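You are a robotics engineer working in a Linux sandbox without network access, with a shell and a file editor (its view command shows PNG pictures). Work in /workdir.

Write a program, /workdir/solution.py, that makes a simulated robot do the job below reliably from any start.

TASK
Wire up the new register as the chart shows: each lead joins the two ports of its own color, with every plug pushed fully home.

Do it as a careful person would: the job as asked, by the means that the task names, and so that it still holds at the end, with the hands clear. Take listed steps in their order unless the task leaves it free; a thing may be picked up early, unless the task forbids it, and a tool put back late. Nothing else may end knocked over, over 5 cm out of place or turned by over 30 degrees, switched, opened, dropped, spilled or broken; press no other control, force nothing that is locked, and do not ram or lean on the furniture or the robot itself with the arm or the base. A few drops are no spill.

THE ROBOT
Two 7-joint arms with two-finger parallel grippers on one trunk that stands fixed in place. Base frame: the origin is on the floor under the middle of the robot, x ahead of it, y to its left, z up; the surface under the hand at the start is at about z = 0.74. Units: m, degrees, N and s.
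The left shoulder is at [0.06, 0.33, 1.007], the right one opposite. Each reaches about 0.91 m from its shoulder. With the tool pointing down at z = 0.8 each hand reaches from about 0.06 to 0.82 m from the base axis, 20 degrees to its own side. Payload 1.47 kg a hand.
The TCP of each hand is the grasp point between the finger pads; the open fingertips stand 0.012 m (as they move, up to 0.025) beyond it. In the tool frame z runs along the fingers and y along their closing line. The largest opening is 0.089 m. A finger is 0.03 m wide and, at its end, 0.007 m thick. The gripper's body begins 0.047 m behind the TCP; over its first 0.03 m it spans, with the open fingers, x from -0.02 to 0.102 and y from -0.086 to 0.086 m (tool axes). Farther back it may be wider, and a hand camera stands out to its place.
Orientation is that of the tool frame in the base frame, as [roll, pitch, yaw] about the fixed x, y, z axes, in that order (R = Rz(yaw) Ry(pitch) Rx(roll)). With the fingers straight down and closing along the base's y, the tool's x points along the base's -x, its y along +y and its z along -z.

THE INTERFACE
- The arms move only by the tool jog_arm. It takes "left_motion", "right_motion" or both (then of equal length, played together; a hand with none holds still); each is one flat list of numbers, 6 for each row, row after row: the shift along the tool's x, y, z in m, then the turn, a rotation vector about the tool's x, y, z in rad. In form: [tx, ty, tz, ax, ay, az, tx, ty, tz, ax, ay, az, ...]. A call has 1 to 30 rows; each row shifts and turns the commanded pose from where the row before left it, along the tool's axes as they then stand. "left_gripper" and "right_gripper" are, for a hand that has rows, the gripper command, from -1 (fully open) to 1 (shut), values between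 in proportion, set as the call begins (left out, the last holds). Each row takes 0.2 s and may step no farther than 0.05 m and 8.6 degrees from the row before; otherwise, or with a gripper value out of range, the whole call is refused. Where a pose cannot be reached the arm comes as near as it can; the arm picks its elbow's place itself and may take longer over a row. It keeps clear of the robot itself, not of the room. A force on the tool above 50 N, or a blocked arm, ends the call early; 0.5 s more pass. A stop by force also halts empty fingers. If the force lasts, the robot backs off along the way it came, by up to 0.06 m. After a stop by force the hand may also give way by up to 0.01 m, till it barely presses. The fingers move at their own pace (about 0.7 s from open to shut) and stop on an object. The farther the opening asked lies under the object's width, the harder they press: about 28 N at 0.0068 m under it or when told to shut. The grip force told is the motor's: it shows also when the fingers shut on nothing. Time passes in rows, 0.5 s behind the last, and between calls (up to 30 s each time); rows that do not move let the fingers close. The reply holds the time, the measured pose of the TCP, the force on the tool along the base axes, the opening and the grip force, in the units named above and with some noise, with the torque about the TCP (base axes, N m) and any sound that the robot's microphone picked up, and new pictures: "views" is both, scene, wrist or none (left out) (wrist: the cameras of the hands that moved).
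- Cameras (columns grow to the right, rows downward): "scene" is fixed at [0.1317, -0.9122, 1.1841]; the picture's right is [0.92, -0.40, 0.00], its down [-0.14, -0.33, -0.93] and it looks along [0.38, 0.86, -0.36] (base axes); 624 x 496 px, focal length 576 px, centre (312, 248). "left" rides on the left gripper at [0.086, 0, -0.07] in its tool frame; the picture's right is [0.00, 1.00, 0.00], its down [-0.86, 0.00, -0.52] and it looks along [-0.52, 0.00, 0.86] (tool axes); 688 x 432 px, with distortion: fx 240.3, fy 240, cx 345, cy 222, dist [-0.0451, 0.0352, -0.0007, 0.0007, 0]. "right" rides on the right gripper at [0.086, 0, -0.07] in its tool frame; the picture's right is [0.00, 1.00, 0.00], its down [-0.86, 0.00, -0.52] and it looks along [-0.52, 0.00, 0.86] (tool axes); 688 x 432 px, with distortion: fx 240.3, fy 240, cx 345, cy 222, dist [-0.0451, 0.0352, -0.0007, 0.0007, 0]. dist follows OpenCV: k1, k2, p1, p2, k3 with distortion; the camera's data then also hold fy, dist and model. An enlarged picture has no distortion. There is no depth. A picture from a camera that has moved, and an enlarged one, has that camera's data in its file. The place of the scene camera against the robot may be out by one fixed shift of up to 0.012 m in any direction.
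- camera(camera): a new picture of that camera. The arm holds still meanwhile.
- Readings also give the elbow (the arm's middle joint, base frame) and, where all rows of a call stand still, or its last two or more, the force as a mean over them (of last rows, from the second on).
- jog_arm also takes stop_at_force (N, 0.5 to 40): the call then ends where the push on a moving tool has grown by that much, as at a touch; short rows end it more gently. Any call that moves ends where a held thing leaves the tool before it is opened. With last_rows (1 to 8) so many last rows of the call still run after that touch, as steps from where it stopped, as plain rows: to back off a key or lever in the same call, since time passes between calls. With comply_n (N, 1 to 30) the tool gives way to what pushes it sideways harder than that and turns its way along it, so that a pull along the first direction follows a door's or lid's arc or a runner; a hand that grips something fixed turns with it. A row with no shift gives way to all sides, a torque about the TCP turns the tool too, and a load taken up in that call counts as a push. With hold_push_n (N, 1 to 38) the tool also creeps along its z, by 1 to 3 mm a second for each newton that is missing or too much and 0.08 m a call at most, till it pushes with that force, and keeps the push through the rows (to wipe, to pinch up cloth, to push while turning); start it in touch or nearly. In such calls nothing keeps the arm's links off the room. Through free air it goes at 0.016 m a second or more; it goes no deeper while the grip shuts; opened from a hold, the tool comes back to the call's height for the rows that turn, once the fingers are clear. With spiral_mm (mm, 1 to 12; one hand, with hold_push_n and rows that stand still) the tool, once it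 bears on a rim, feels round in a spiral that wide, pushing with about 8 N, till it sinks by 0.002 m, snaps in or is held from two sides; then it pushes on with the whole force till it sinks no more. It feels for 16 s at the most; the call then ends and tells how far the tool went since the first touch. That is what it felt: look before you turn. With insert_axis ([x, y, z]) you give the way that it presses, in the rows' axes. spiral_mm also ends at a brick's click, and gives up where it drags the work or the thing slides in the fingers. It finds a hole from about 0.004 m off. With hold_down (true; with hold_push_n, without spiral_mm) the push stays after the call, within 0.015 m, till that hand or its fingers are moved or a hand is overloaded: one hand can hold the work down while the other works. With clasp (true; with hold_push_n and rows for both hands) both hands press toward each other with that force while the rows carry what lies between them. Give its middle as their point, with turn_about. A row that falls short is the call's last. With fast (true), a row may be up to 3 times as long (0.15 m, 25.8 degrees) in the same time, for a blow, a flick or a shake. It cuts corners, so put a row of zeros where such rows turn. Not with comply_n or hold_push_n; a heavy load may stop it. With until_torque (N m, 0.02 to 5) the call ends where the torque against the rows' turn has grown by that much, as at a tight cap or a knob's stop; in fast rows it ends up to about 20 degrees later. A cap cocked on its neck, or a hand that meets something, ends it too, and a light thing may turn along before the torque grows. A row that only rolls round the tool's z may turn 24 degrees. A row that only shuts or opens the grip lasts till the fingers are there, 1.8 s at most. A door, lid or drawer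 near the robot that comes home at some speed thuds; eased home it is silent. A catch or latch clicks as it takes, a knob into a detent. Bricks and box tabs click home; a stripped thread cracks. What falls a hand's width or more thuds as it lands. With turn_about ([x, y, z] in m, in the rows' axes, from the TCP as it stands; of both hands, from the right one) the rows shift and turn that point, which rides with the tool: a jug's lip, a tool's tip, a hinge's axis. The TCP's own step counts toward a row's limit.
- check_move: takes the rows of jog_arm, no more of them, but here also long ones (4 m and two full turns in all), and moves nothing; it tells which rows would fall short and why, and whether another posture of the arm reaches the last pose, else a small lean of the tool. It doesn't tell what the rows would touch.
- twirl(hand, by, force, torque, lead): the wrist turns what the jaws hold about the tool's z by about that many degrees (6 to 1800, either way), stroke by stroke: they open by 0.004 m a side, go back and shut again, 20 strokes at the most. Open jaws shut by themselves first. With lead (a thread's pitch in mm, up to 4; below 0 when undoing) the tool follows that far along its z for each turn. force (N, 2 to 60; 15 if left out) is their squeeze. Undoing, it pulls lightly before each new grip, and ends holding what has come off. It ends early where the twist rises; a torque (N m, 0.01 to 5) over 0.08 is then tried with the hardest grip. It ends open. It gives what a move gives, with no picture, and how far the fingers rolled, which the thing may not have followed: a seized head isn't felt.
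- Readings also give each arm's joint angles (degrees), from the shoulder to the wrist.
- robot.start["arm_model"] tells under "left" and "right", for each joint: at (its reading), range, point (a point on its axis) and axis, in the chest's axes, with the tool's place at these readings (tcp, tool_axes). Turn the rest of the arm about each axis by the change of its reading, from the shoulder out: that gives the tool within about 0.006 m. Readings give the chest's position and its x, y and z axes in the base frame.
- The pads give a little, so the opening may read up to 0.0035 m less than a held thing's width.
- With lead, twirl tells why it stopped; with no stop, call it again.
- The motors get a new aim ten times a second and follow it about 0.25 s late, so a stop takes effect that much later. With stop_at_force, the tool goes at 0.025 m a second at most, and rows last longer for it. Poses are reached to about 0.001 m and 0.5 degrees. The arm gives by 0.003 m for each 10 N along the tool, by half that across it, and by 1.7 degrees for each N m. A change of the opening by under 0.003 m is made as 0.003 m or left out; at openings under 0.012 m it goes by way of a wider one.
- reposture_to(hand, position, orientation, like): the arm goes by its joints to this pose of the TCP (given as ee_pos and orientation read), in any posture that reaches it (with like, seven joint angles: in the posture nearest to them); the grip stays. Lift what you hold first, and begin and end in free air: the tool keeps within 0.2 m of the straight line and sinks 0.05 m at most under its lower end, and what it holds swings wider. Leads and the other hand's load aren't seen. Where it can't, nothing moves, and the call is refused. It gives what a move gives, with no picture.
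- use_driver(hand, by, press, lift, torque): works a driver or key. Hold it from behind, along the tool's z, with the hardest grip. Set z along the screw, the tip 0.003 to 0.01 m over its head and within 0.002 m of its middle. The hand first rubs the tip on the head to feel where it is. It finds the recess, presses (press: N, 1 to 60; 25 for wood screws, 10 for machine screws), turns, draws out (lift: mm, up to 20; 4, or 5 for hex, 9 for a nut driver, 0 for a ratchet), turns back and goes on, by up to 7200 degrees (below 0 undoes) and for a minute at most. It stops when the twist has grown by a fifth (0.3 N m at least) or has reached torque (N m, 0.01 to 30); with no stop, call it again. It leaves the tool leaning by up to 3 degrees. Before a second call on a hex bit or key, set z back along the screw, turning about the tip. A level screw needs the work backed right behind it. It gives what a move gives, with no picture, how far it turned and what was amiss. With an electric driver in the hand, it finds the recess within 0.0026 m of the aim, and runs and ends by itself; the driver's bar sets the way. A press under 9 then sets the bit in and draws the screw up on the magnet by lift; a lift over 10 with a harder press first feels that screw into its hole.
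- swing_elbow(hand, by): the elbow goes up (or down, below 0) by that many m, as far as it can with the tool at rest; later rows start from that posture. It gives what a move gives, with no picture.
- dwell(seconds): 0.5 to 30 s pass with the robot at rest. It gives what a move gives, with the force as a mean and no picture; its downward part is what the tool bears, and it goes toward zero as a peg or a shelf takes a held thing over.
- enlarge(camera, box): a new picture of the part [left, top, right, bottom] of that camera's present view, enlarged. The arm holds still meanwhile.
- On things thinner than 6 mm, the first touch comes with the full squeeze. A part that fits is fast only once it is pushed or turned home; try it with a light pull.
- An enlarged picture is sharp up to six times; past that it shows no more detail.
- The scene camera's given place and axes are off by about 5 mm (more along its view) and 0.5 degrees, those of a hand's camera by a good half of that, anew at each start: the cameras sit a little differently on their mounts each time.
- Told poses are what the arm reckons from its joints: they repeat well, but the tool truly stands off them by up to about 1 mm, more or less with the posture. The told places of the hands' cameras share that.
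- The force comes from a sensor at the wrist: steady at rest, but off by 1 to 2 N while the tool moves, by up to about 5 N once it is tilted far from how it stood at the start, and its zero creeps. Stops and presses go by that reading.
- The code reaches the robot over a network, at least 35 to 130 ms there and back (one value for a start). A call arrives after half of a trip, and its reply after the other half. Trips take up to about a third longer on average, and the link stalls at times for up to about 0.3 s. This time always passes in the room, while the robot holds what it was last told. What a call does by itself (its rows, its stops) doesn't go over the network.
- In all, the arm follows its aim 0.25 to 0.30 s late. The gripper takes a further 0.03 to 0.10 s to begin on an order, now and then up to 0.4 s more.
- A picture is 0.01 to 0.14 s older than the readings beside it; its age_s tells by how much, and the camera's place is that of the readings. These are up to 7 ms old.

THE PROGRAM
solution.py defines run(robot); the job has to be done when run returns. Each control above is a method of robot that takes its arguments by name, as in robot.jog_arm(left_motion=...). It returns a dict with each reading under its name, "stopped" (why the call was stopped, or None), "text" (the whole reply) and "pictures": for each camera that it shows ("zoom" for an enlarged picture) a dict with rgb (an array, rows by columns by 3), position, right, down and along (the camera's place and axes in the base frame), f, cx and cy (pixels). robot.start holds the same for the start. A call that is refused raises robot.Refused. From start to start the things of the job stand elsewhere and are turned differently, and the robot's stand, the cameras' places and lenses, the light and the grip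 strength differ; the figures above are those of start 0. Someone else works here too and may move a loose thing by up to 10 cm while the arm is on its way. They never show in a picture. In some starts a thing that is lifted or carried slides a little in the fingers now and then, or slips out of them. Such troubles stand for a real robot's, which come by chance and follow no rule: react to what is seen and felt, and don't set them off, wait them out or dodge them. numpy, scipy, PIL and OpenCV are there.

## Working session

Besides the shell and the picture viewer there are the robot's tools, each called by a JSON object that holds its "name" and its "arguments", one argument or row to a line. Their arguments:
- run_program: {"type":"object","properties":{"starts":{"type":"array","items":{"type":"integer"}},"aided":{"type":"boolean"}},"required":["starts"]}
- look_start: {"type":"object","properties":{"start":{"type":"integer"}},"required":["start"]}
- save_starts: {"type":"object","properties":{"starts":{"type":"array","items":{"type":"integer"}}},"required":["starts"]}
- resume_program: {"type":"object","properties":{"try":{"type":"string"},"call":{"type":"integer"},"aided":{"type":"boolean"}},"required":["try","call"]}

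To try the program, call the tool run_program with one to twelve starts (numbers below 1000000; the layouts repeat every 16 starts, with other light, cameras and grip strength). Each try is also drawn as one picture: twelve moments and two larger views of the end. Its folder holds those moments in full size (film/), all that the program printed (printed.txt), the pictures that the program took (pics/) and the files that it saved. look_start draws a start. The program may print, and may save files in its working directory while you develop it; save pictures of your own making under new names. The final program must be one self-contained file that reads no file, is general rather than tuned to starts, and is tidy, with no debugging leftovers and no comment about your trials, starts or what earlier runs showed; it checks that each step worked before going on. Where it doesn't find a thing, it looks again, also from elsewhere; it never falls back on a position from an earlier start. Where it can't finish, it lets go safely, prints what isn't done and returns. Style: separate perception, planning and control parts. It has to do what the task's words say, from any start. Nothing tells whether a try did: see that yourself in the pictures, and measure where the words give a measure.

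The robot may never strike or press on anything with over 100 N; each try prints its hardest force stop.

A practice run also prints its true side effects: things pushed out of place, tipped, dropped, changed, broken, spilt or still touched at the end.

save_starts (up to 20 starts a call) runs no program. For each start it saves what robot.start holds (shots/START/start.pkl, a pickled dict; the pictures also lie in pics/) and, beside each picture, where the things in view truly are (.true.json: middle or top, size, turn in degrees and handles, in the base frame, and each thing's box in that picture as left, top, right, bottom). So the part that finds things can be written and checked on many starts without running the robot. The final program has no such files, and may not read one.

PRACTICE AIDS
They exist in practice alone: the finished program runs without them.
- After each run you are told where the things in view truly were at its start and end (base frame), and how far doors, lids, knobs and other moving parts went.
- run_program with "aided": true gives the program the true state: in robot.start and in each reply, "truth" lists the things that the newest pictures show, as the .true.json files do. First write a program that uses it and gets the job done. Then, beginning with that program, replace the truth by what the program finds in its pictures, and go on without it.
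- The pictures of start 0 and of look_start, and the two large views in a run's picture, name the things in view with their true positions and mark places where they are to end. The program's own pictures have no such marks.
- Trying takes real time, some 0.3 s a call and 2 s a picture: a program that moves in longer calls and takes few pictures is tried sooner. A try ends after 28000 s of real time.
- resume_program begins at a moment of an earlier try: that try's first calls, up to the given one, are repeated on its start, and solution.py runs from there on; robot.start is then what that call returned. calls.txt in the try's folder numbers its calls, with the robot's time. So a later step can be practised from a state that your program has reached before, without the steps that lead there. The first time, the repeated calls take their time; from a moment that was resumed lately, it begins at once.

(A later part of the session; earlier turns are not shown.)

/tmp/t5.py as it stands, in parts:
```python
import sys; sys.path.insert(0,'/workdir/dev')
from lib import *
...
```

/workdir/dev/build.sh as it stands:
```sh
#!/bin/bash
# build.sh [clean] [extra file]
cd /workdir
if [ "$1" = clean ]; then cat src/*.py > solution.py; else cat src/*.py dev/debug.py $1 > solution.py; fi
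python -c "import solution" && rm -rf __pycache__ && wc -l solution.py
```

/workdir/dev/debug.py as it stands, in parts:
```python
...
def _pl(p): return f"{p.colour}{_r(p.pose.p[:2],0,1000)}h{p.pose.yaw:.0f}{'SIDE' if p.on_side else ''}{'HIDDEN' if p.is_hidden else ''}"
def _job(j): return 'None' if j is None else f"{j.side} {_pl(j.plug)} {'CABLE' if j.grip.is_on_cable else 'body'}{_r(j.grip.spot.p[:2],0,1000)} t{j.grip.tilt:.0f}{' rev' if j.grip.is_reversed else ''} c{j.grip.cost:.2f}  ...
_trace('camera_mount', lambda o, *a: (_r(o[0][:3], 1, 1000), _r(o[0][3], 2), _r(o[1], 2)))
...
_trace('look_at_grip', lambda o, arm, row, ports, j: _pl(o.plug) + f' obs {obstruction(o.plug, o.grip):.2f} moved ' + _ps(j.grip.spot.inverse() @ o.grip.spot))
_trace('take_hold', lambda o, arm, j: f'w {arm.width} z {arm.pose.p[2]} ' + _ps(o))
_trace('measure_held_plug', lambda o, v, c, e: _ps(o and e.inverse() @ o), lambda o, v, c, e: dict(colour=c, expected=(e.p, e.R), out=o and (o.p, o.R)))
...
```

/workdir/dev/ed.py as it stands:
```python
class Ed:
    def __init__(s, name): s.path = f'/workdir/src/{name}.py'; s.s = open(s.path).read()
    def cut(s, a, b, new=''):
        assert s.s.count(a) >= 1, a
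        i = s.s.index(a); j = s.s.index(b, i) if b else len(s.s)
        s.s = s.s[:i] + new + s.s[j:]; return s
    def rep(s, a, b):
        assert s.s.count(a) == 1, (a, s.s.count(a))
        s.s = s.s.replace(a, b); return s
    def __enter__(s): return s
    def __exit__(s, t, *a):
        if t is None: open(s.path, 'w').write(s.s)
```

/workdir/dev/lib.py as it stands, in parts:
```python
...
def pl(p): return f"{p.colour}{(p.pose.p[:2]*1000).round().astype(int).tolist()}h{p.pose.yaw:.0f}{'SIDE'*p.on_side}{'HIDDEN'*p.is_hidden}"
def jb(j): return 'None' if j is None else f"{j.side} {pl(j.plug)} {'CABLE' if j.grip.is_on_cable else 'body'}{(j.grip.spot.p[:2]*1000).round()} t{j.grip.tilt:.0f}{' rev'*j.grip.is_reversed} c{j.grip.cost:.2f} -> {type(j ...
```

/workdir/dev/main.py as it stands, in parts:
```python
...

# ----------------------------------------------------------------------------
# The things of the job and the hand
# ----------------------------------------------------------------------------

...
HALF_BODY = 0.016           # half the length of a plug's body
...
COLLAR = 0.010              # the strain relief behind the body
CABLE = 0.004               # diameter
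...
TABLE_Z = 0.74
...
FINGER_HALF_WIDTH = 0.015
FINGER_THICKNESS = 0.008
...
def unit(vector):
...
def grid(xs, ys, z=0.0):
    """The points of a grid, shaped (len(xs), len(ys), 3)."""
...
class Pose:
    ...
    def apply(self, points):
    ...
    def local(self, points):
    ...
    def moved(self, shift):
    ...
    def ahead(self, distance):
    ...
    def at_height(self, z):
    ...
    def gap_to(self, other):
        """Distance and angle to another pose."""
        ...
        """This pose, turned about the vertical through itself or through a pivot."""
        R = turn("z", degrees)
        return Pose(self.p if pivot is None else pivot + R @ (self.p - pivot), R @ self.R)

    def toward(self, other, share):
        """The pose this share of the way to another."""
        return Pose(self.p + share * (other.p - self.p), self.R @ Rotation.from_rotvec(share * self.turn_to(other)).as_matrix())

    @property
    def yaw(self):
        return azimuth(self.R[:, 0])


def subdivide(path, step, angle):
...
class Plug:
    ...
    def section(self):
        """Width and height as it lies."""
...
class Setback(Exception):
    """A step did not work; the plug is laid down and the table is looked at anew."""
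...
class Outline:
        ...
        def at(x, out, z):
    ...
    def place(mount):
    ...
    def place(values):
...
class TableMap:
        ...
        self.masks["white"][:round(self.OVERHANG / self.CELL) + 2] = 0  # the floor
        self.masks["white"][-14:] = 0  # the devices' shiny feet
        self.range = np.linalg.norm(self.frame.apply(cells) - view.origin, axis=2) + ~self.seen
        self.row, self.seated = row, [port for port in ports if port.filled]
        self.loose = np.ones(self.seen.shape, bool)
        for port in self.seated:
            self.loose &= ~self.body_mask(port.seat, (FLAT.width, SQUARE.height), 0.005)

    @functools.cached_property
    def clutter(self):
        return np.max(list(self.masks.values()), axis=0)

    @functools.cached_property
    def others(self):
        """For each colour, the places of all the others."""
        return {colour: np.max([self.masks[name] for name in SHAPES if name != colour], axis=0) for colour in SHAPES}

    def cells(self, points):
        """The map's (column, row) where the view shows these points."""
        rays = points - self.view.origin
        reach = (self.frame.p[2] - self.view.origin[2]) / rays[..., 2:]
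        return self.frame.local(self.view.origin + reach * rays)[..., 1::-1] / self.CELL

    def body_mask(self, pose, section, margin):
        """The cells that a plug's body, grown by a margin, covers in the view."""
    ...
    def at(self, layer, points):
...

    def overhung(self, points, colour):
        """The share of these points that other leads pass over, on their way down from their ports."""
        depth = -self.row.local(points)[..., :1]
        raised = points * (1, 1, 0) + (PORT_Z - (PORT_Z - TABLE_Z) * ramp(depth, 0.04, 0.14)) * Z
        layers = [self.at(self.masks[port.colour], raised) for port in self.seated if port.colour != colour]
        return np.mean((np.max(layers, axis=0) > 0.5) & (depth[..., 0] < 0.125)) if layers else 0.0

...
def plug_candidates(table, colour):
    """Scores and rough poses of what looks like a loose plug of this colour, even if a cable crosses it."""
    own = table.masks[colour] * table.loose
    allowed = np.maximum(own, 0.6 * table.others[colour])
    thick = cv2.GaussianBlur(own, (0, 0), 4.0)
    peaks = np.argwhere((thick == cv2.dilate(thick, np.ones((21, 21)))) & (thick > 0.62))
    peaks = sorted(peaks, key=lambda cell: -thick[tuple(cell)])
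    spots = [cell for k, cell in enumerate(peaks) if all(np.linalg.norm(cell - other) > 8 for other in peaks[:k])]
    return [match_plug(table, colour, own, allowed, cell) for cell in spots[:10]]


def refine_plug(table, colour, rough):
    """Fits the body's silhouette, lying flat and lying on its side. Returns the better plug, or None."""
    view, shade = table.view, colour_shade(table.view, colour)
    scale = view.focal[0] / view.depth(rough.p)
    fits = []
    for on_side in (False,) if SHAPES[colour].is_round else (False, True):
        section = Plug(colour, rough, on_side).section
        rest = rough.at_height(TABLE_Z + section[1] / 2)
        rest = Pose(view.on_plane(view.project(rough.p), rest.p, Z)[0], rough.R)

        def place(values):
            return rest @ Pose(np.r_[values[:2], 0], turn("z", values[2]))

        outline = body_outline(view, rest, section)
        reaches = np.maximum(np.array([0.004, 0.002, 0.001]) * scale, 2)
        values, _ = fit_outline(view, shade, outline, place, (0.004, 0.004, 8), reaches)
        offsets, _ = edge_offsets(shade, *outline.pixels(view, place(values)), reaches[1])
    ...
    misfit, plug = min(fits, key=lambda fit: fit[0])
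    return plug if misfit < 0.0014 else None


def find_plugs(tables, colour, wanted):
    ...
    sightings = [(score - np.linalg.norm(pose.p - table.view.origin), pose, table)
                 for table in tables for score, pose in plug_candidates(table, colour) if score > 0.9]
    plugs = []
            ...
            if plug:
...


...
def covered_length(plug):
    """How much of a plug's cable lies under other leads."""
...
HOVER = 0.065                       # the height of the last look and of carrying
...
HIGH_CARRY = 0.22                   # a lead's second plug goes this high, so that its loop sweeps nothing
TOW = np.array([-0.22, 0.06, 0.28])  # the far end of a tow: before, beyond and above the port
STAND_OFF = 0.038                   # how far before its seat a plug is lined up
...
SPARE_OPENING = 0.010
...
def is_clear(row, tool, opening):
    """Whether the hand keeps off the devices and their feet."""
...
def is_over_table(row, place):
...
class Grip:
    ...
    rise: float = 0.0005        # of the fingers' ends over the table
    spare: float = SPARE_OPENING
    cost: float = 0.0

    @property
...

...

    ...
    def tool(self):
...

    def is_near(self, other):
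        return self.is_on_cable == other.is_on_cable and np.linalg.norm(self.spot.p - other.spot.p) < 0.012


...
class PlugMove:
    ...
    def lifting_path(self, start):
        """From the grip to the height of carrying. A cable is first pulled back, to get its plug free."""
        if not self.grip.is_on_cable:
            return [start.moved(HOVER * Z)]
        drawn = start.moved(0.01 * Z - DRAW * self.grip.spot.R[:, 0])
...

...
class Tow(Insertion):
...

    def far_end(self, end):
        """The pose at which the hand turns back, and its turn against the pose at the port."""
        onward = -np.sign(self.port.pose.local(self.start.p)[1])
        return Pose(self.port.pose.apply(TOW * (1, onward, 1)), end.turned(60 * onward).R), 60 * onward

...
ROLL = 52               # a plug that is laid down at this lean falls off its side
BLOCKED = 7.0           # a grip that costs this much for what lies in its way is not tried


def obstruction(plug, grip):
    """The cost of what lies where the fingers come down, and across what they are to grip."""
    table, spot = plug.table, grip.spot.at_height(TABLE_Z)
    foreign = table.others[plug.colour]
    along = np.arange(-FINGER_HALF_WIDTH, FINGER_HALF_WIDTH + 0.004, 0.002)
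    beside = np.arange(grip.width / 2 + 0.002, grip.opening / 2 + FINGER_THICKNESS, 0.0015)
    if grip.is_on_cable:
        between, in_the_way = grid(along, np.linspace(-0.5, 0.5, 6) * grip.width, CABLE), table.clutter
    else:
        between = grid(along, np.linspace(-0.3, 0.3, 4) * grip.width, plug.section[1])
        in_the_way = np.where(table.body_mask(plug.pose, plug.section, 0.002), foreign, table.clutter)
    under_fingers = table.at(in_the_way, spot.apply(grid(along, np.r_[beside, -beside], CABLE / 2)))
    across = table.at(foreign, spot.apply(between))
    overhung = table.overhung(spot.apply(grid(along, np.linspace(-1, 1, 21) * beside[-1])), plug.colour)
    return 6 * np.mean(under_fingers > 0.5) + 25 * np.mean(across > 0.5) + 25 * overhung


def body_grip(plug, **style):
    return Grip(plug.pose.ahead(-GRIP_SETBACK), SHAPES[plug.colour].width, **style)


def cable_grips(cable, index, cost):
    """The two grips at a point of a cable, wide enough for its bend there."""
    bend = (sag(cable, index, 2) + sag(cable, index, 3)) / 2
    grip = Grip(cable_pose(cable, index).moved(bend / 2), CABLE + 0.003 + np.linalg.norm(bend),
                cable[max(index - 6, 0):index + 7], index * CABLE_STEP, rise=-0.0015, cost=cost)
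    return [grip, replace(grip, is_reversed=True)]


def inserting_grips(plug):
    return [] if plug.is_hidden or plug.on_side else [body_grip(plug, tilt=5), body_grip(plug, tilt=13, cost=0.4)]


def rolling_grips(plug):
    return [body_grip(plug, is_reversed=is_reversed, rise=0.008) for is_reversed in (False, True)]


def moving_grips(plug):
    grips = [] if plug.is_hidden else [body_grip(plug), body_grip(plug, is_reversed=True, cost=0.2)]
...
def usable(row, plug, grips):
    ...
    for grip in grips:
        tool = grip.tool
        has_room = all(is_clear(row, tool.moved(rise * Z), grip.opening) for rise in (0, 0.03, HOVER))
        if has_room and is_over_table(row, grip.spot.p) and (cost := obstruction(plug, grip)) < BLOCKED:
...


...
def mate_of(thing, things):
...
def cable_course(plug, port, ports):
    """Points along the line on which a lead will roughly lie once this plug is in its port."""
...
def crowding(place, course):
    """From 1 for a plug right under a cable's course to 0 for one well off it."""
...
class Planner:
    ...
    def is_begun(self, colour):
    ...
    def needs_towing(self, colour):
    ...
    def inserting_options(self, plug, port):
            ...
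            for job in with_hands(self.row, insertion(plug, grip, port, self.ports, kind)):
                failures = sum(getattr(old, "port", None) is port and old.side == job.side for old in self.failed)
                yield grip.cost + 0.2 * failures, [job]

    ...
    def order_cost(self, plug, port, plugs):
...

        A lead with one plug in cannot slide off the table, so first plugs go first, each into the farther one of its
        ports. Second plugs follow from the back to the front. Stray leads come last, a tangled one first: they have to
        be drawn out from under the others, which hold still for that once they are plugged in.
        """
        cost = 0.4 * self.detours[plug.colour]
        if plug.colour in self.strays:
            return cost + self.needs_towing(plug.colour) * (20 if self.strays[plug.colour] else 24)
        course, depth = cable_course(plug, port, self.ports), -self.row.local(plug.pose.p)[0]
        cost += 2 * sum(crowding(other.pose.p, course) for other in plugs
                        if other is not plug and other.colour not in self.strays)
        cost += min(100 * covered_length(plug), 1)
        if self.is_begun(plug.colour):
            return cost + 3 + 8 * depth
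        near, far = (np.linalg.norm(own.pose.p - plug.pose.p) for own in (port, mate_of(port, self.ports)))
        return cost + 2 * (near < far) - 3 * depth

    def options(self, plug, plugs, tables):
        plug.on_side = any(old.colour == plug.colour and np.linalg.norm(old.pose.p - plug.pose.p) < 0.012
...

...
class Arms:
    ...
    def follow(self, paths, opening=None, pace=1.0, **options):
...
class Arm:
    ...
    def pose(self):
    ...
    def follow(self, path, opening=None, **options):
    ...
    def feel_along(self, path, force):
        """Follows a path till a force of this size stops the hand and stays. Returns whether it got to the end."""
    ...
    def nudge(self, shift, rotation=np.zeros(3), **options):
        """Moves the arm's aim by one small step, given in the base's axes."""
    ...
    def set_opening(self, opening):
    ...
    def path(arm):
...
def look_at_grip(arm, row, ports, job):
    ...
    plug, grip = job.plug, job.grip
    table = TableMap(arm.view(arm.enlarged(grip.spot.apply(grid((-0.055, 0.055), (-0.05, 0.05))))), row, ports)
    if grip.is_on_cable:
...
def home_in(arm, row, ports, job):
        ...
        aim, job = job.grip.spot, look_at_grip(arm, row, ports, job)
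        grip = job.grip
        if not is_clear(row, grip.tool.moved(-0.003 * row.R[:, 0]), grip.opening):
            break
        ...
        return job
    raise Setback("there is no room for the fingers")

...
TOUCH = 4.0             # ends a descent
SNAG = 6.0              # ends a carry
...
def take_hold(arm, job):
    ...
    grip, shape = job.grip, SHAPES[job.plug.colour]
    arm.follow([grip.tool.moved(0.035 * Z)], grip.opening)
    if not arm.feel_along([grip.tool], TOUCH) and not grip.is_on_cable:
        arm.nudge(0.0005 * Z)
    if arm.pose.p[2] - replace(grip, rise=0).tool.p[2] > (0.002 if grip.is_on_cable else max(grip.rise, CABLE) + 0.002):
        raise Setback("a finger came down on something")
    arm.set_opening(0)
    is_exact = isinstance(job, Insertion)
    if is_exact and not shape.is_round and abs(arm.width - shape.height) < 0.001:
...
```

View /tmp/a.png

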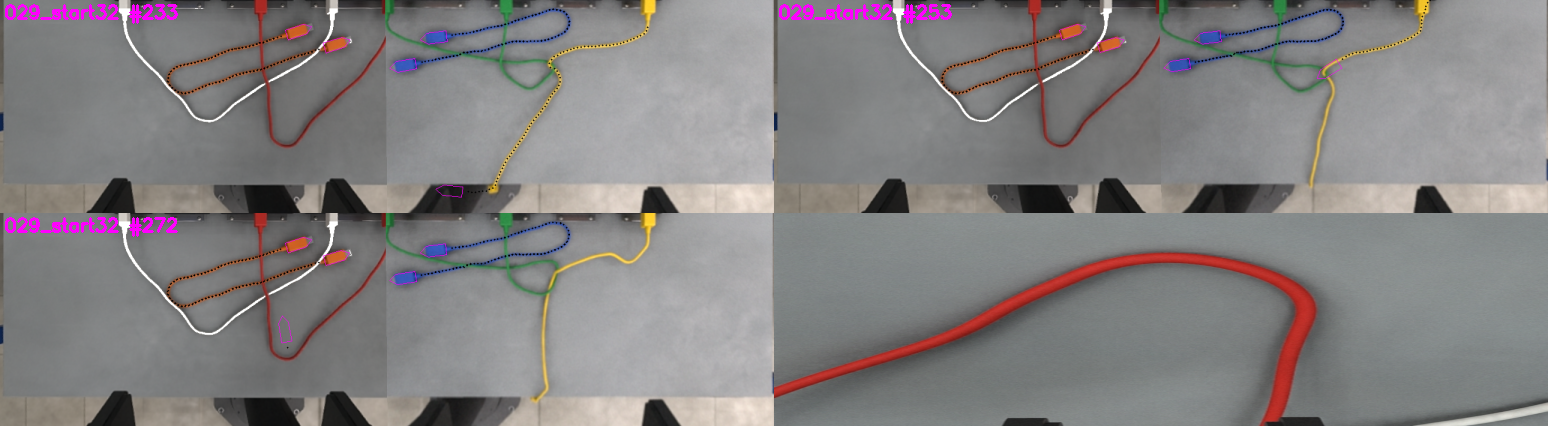

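```bash
cd /workdir && cat > /tmp/e1.py <<'E'
import sys; sys.path.insert(0,'/workdir/dev')
from ed import Ed
with Ed('30_plugs') as e:
    e.rep('''    @functools.cached_property
    def others(self):''','''    @functools.cached_property
    def bodies(self):
        """The places of all that is much thicker than a cable."""
        return cv2.morphologyEx(self.clutter, cv2.MORPH_OPEN, cv2.getStructuringElement(cv2.MORPH_ELLIPSE, (11, 11)))

    @functools.cached_property
    def others(self):''')
    e.rep("np.ones((21, 21)))) & (thick > 0.62))","np.ones((21, 21)))) & (thick > 0.62) & table.seen)")
    e.rep("return plug if misfit < 0.0014 else None","return plug if misfit < 0.0014 and plug.pose.gap_to(rough)[0] < 0.015 else None")
    e.rep("if score > 0.9]","if score > 1.02]")
with Ed('40_plan') as e:
    e.rep('''    spare: float = SPARE_OPENING
''','''    spare: float = SPARE_OPENING
    entry: float = 0.0          # the fingers come down so far ahead, and push crossing cables off as they slide in
''')
    e.rep('''    def is_near(self, other):''','''    @property
    def slide(self):
        return self.entry * self.spot.R[:, 0]

    def is_near(self, other):''')
    e.rep('''        """From the grip to the height of carrying. A cable is first pulled back, to get its plug free."""
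        if not self.grip.is_on_cable:
''','''        """From the grip to the height of carrying. A plug that is covered is first drawn free."""
        if self.grip.entry:
            drawn = start.moved(0.012 * Z + self.grip.slide + 0.015 * unit(self.grip.slide))
            return [start.moved(0.003 * Z), drawn, drawn.at_height(start.p[2] + HOVER)]
        if not self.grip.is_on_cable:
''')
    e.cut('def obstruction(plug, grip):','def body_grip(','''def obstruction(plug, grip):
    """The cost of what lies where the fingers come down, across what they are to grip, and between the two."""
    table, spot = plug.table, grip.spot.at_height(TABLE_Z)
    foreign, landing = table.others[plug.colour], spot.moved(grip.slide)
    along = np.arange(-FINGER_HALF_WIDTH, FINGER_HALF_WIDTH + 0.004, 0.002)
    beside = np.arange(grip.width / 2 + 0.002, grip.opening / 2 + FINGER_THICKNESS, 0.0015)
    beside = np.r_[beside, -beside]
    if grip.is_on_cable:
        between, in_the_way = grid(along, np.linspace(-0.5, 0.5, 6) * grip.width, CABLE), table.clutter
    else:
        between = grid(along, np.linspace(-0.3, 0.3, 4) * grip.width, plug.section[1])
        in_the_way = np.where(table.body_mask(plug.pose, plug.section, 0.002), foreign, table.clutter)
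    under_fingers = table.share(in_the_way, landing.apply(grid(along, beside, CABLE / 2)))
    across = table.share(foreign, landing.apply(between))
    overhung = table.overhung(landing.apply(grid(along, np.linspace(-1, 1, 21) * beside.max())), plug.colour)
    cost = 6 * under_fingers + 25 * across + 25 * overhung
    if grip.entry:
        lane = np.arange(min(grip.entry, 0) + along[0], max(grip.entry, 0) + along[-1], 0.002)
        cost += 0.3 + 7 * abs(grip.entry) + 0.2 * (grip.entry < 0)
        cost += 6 * table.share(in_the_way, landing.apply(grid(along, beside, 3 * CABLE)))
        cost += 40 * table.share(in_the_way * table.bodies, spot.apply(grid(lane, beside, 2 * CABLE)))
        cost += BLOCKED * table.is_at_seated_plug(spot.apply(grid(lane, beside)))
    return cost


def best_entry(row, plug, grip):
    """The grip with its easiest entry, and the cost of what lies in the way of that."""
    entries = [replace(grip, entry=entry) for entry in ((0,) if grip.is_on_cable else ENTRIES)]
    costs = [obstruction(plug, entry) if has_room(row, entry) else BLOCKED for entry in entries]
    return entries[np.argmin(costs)], min(costs)


def has_room(row, grip):
    shifts = [slide + rise * Z for slide in (0, grip.slide) for rise in (0, 0.03, HOVER)]
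    return all(is_clear(row, grip.tool.moved(shift), grip.opening) for shift in shifts)


''')
    e.rep('''BLOCKED = 7.0 ''','''ENTRIES = (0, *np.arange(0.02, 0.085, 0.01), *-np.arange(0.02, 0.065, 0.01))
BLOCKED = 7.0 ''')
    e.cut('''        tool = grip.tool
        has_room = all(''','''

# -----------''','''        grip, cost = best_entry(row, plug, grip)
        if cost < BLOCKED and is_over_table(row, grip.spot.p):
            yield replace(grip, cost=grip.cost + cost)
''')
    e.rep('''TOW = np.array([-0.22, 0.06, 0.28])''','''TOW = np.array([-0.20, 0.0, 0.28])''')
    e.rep('''    def far_end(self, end):''','''    beyond: float = 0.0

    def far_end(self, end):''')
    e.rep("self.port.pose.apply(TOW * (1, onward, 1))","self.port.pose.apply(TOW + self.beyond * onward * Y)")
    e.rep('''                failures = sum(getattr''','''                if kind is Tow:
                    job.beyond = 0.08 if any(self.is_begun(colour) for colour in self.strays) else -0.03
                failures = sum(getattr''')
    e.cut('''        A lead with one plug in cannot''','''    def options(''','''        A lead with one plug in cannot slide off the table, so first plugs go first, each into the farther one of its
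        ports. Stray leads come next, while the way along the devices is still open. The second plugs follow, from the
        back to the front.
        """
        cost = 0.4 * self.detours[plug.colour]
        if plug.colour in self.strays:
            return cost + (10 + 2 * (plug.colour != "blue") if self.needs_towing(plug.colour) else 6)
        course, depth = cable_course(plug, port, self.ports), -self.row.local(plug.pose.p)[0]
        cost += 2 * sum(crowding(other.pose.p, course) for other in plugs
                        if other is not plug and other.colour not in self.strays)
        cost += min(100 * covered_length(plug), 1)
        if self.is_begun(plug.colour):
            return cost + 20 + 8 * depth
        near, far = (np.linalg.norm(own.pose.p - plug.pose.p) for own in (port, mate_of(port, self.ports)))
        return cost + 2 * (near < far) - 3 * depth

''')
with Ed('30_plugs') as e:
    e.rep('''    def overhung(self''','''    def share(self, layer, points):
        return np.mean(self.at(layer, points) > 0.5)

    def is_at_seated_plug(self, points):
        places = [port.pose.local(points) for port in self.seated]
        return any(np.any((place[..., 0] > -2 * HALF_BODY - COLLAR) & (np.abs(place[..., 1]) < 0.011)) for place in places)

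    def overhung(self''')
with Ed('50_control') as e:
    e.rep("grid((-0.055, 0.055), (-0.05, 0.05))","grid((-0.075, 0.10), (-0.05, 0.05))")
    e.cut('''        grip = job.grip
        if not is_clear(row, grip.tool.moved(-0.003''','''    raise Setback("there is no room''','''        grip, in_the_way = best_entry(row.ahead(0.003), job.plug, job.grip)
        if abs(aim.local(grip.spot.p)[1]) > 0.007 and has_room(row, grip):
            arm.follow([grip.tool.moved(HOVER * Z)])
            continue
        if in_the_way > min(2 + 1.5 * grip.cost, BLOCKED - 1):
            break
        if in_the_way > 0.25 and not grip.is_on_cable:
            grip.rise, grip.spare = max(grip.rise, CABLE + 0.0005), 0.005 if isinstance(job, Insertion) else grip.spare
        return replace(job, grip=grip)
''')
    e.rep('''    arm.follow([grip.tool.moved(0.035 * Z)], grip.opening)
    if not arm.feel_along([grip.tool], TOUCH) and not grip.is_on_cable:
        arm.nudge(0.0005 * Z)
''','''    landing = grip.tool.moved(grip.slide)
    arm.follow([landing.at_height(arm.pose.p[2]), landing.moved(0.035 * Z)], grip.opening)
    if not arm.feel_along([landing], TOUCH) and not grip.is_on_cable:
        arm.nudge(0.0005 * Z)
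''')
    e.rep('''    arm.set_opening(0)
''','''    if grip.entry and not arm.feel_along([grip.tool], SNAG):
        raise Setback("the fingers were held back")
    arm.set_opening(0)
''')
E
python /tmp/e1.py && sed -i "s/{' rev' if j.grip.is_reversed else ''} c/{' rev' if j.grip.is_reversed else ''} e{j.grip.entry*1000:.0f} c/" dev/debug.py && sed -i "s/lambda o, arm, j: f'w {arm.width}/lambda o, arm, j: f'entry {j.grip.entry*1000:.0f} w {arm.width}/" dev/debug.py && cat /tmp/t5.py /tmp/x.py
```

```text
import sys; sys.path.insert(0,'/workdir/dev')
from lib import *
for a in sys.argv[1:]:
    run,*sl=a.split(':'); R=rounds(run)
    for n in R[int(sl[0]):int(sl[1])] if sl else R:
        row,ports,T=scene(run,n); P=Planner(row,ports,lambda j:True); t=time.time()
        pl_=loose_plugs(T,ports); j=P.choose(pl_,T)
        print(run,n,jb(j),f'{time.time()-t:.1f}s')
        print('   ',' '.join(f"{pl(p)}={P.order_cost(p,P.port_for(p,pl_),pl_):.1f}" for p in pl_))
MOST_ROUNDS = 26
```

```bash
cd /workdir && sed -i "s/{' rev'\*j.grip.is_reversed} c/{' rev'*j.grip.is_reversed} e{j.grip.entry*1000:.0f} c/" dev/lib.py && python /tmp/t5.py 029_start37:4:5 029_start37:11:13 029_start39:9:10 029_start41:8:9 029_start47:12:13 029_start32:9:10 029_start43:10:11| grep -v '^  '
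```

```text
029_start37 140 left blue[501, -180]h90 body[ 501. -185.] t5 e0 c0.00 -> Tow [585. 233.]h-0 turns -90 -90 cost 0.73 1.7s
029_start37 495 right orange[501, 8]h-114 body[503.  12.] t5 e-40 c0.87 -> Tow [ 583. -415.]h-0 turns 66 114 cost 0.25 0.7s
029_start37 531 right orange[501, 7]h-115 body[503.  12.] t5 e-40 c0.87 -> Tow [ 583. -415.]h-0 turns 66 114 cost 0.25 0.4s
029_start39 300 left blue[464, -124]h127 body[ 467. -128.] t5 e70 c1.70 -> Tow [581. 184.]h0 turns -53 -127 cost 0.30 1.0s
029_start41 265 left blue[483, -98]h69 body[ 481. -103.] t5 e0 c0.00 -> Tow [585. 232.]h-0 turns -111 -69 cost 0.21 0.9s
029_start47 402 right orange[525, -142]h-90 body[ 525. -137.] t5 e70 c0.79 -> Tow [ 585. -465.]h-0 turns 90 90 cost 0.35 0.5s
029_start32 272 left blue[492, -132]h99 body[ 492. -136.] t5 e0 c0.00 -> Tow [584. 235.]h0 turns -81 -99 cost 0.45 1.2s
029_start43 349 left orange[456, 35]h-88 CABLE[452. 126.] t0 rev e0 c0.99 -> PlugMove [410. -55.]h-88 turns -84 0 cost 0.03 0.5s
```

```bash
cd /workdir && echo "MOST_ROUNDS = 16" > /tmp/x.py && dev/build.sh /tmp/x.py
```

```text
1908 solution.py
```

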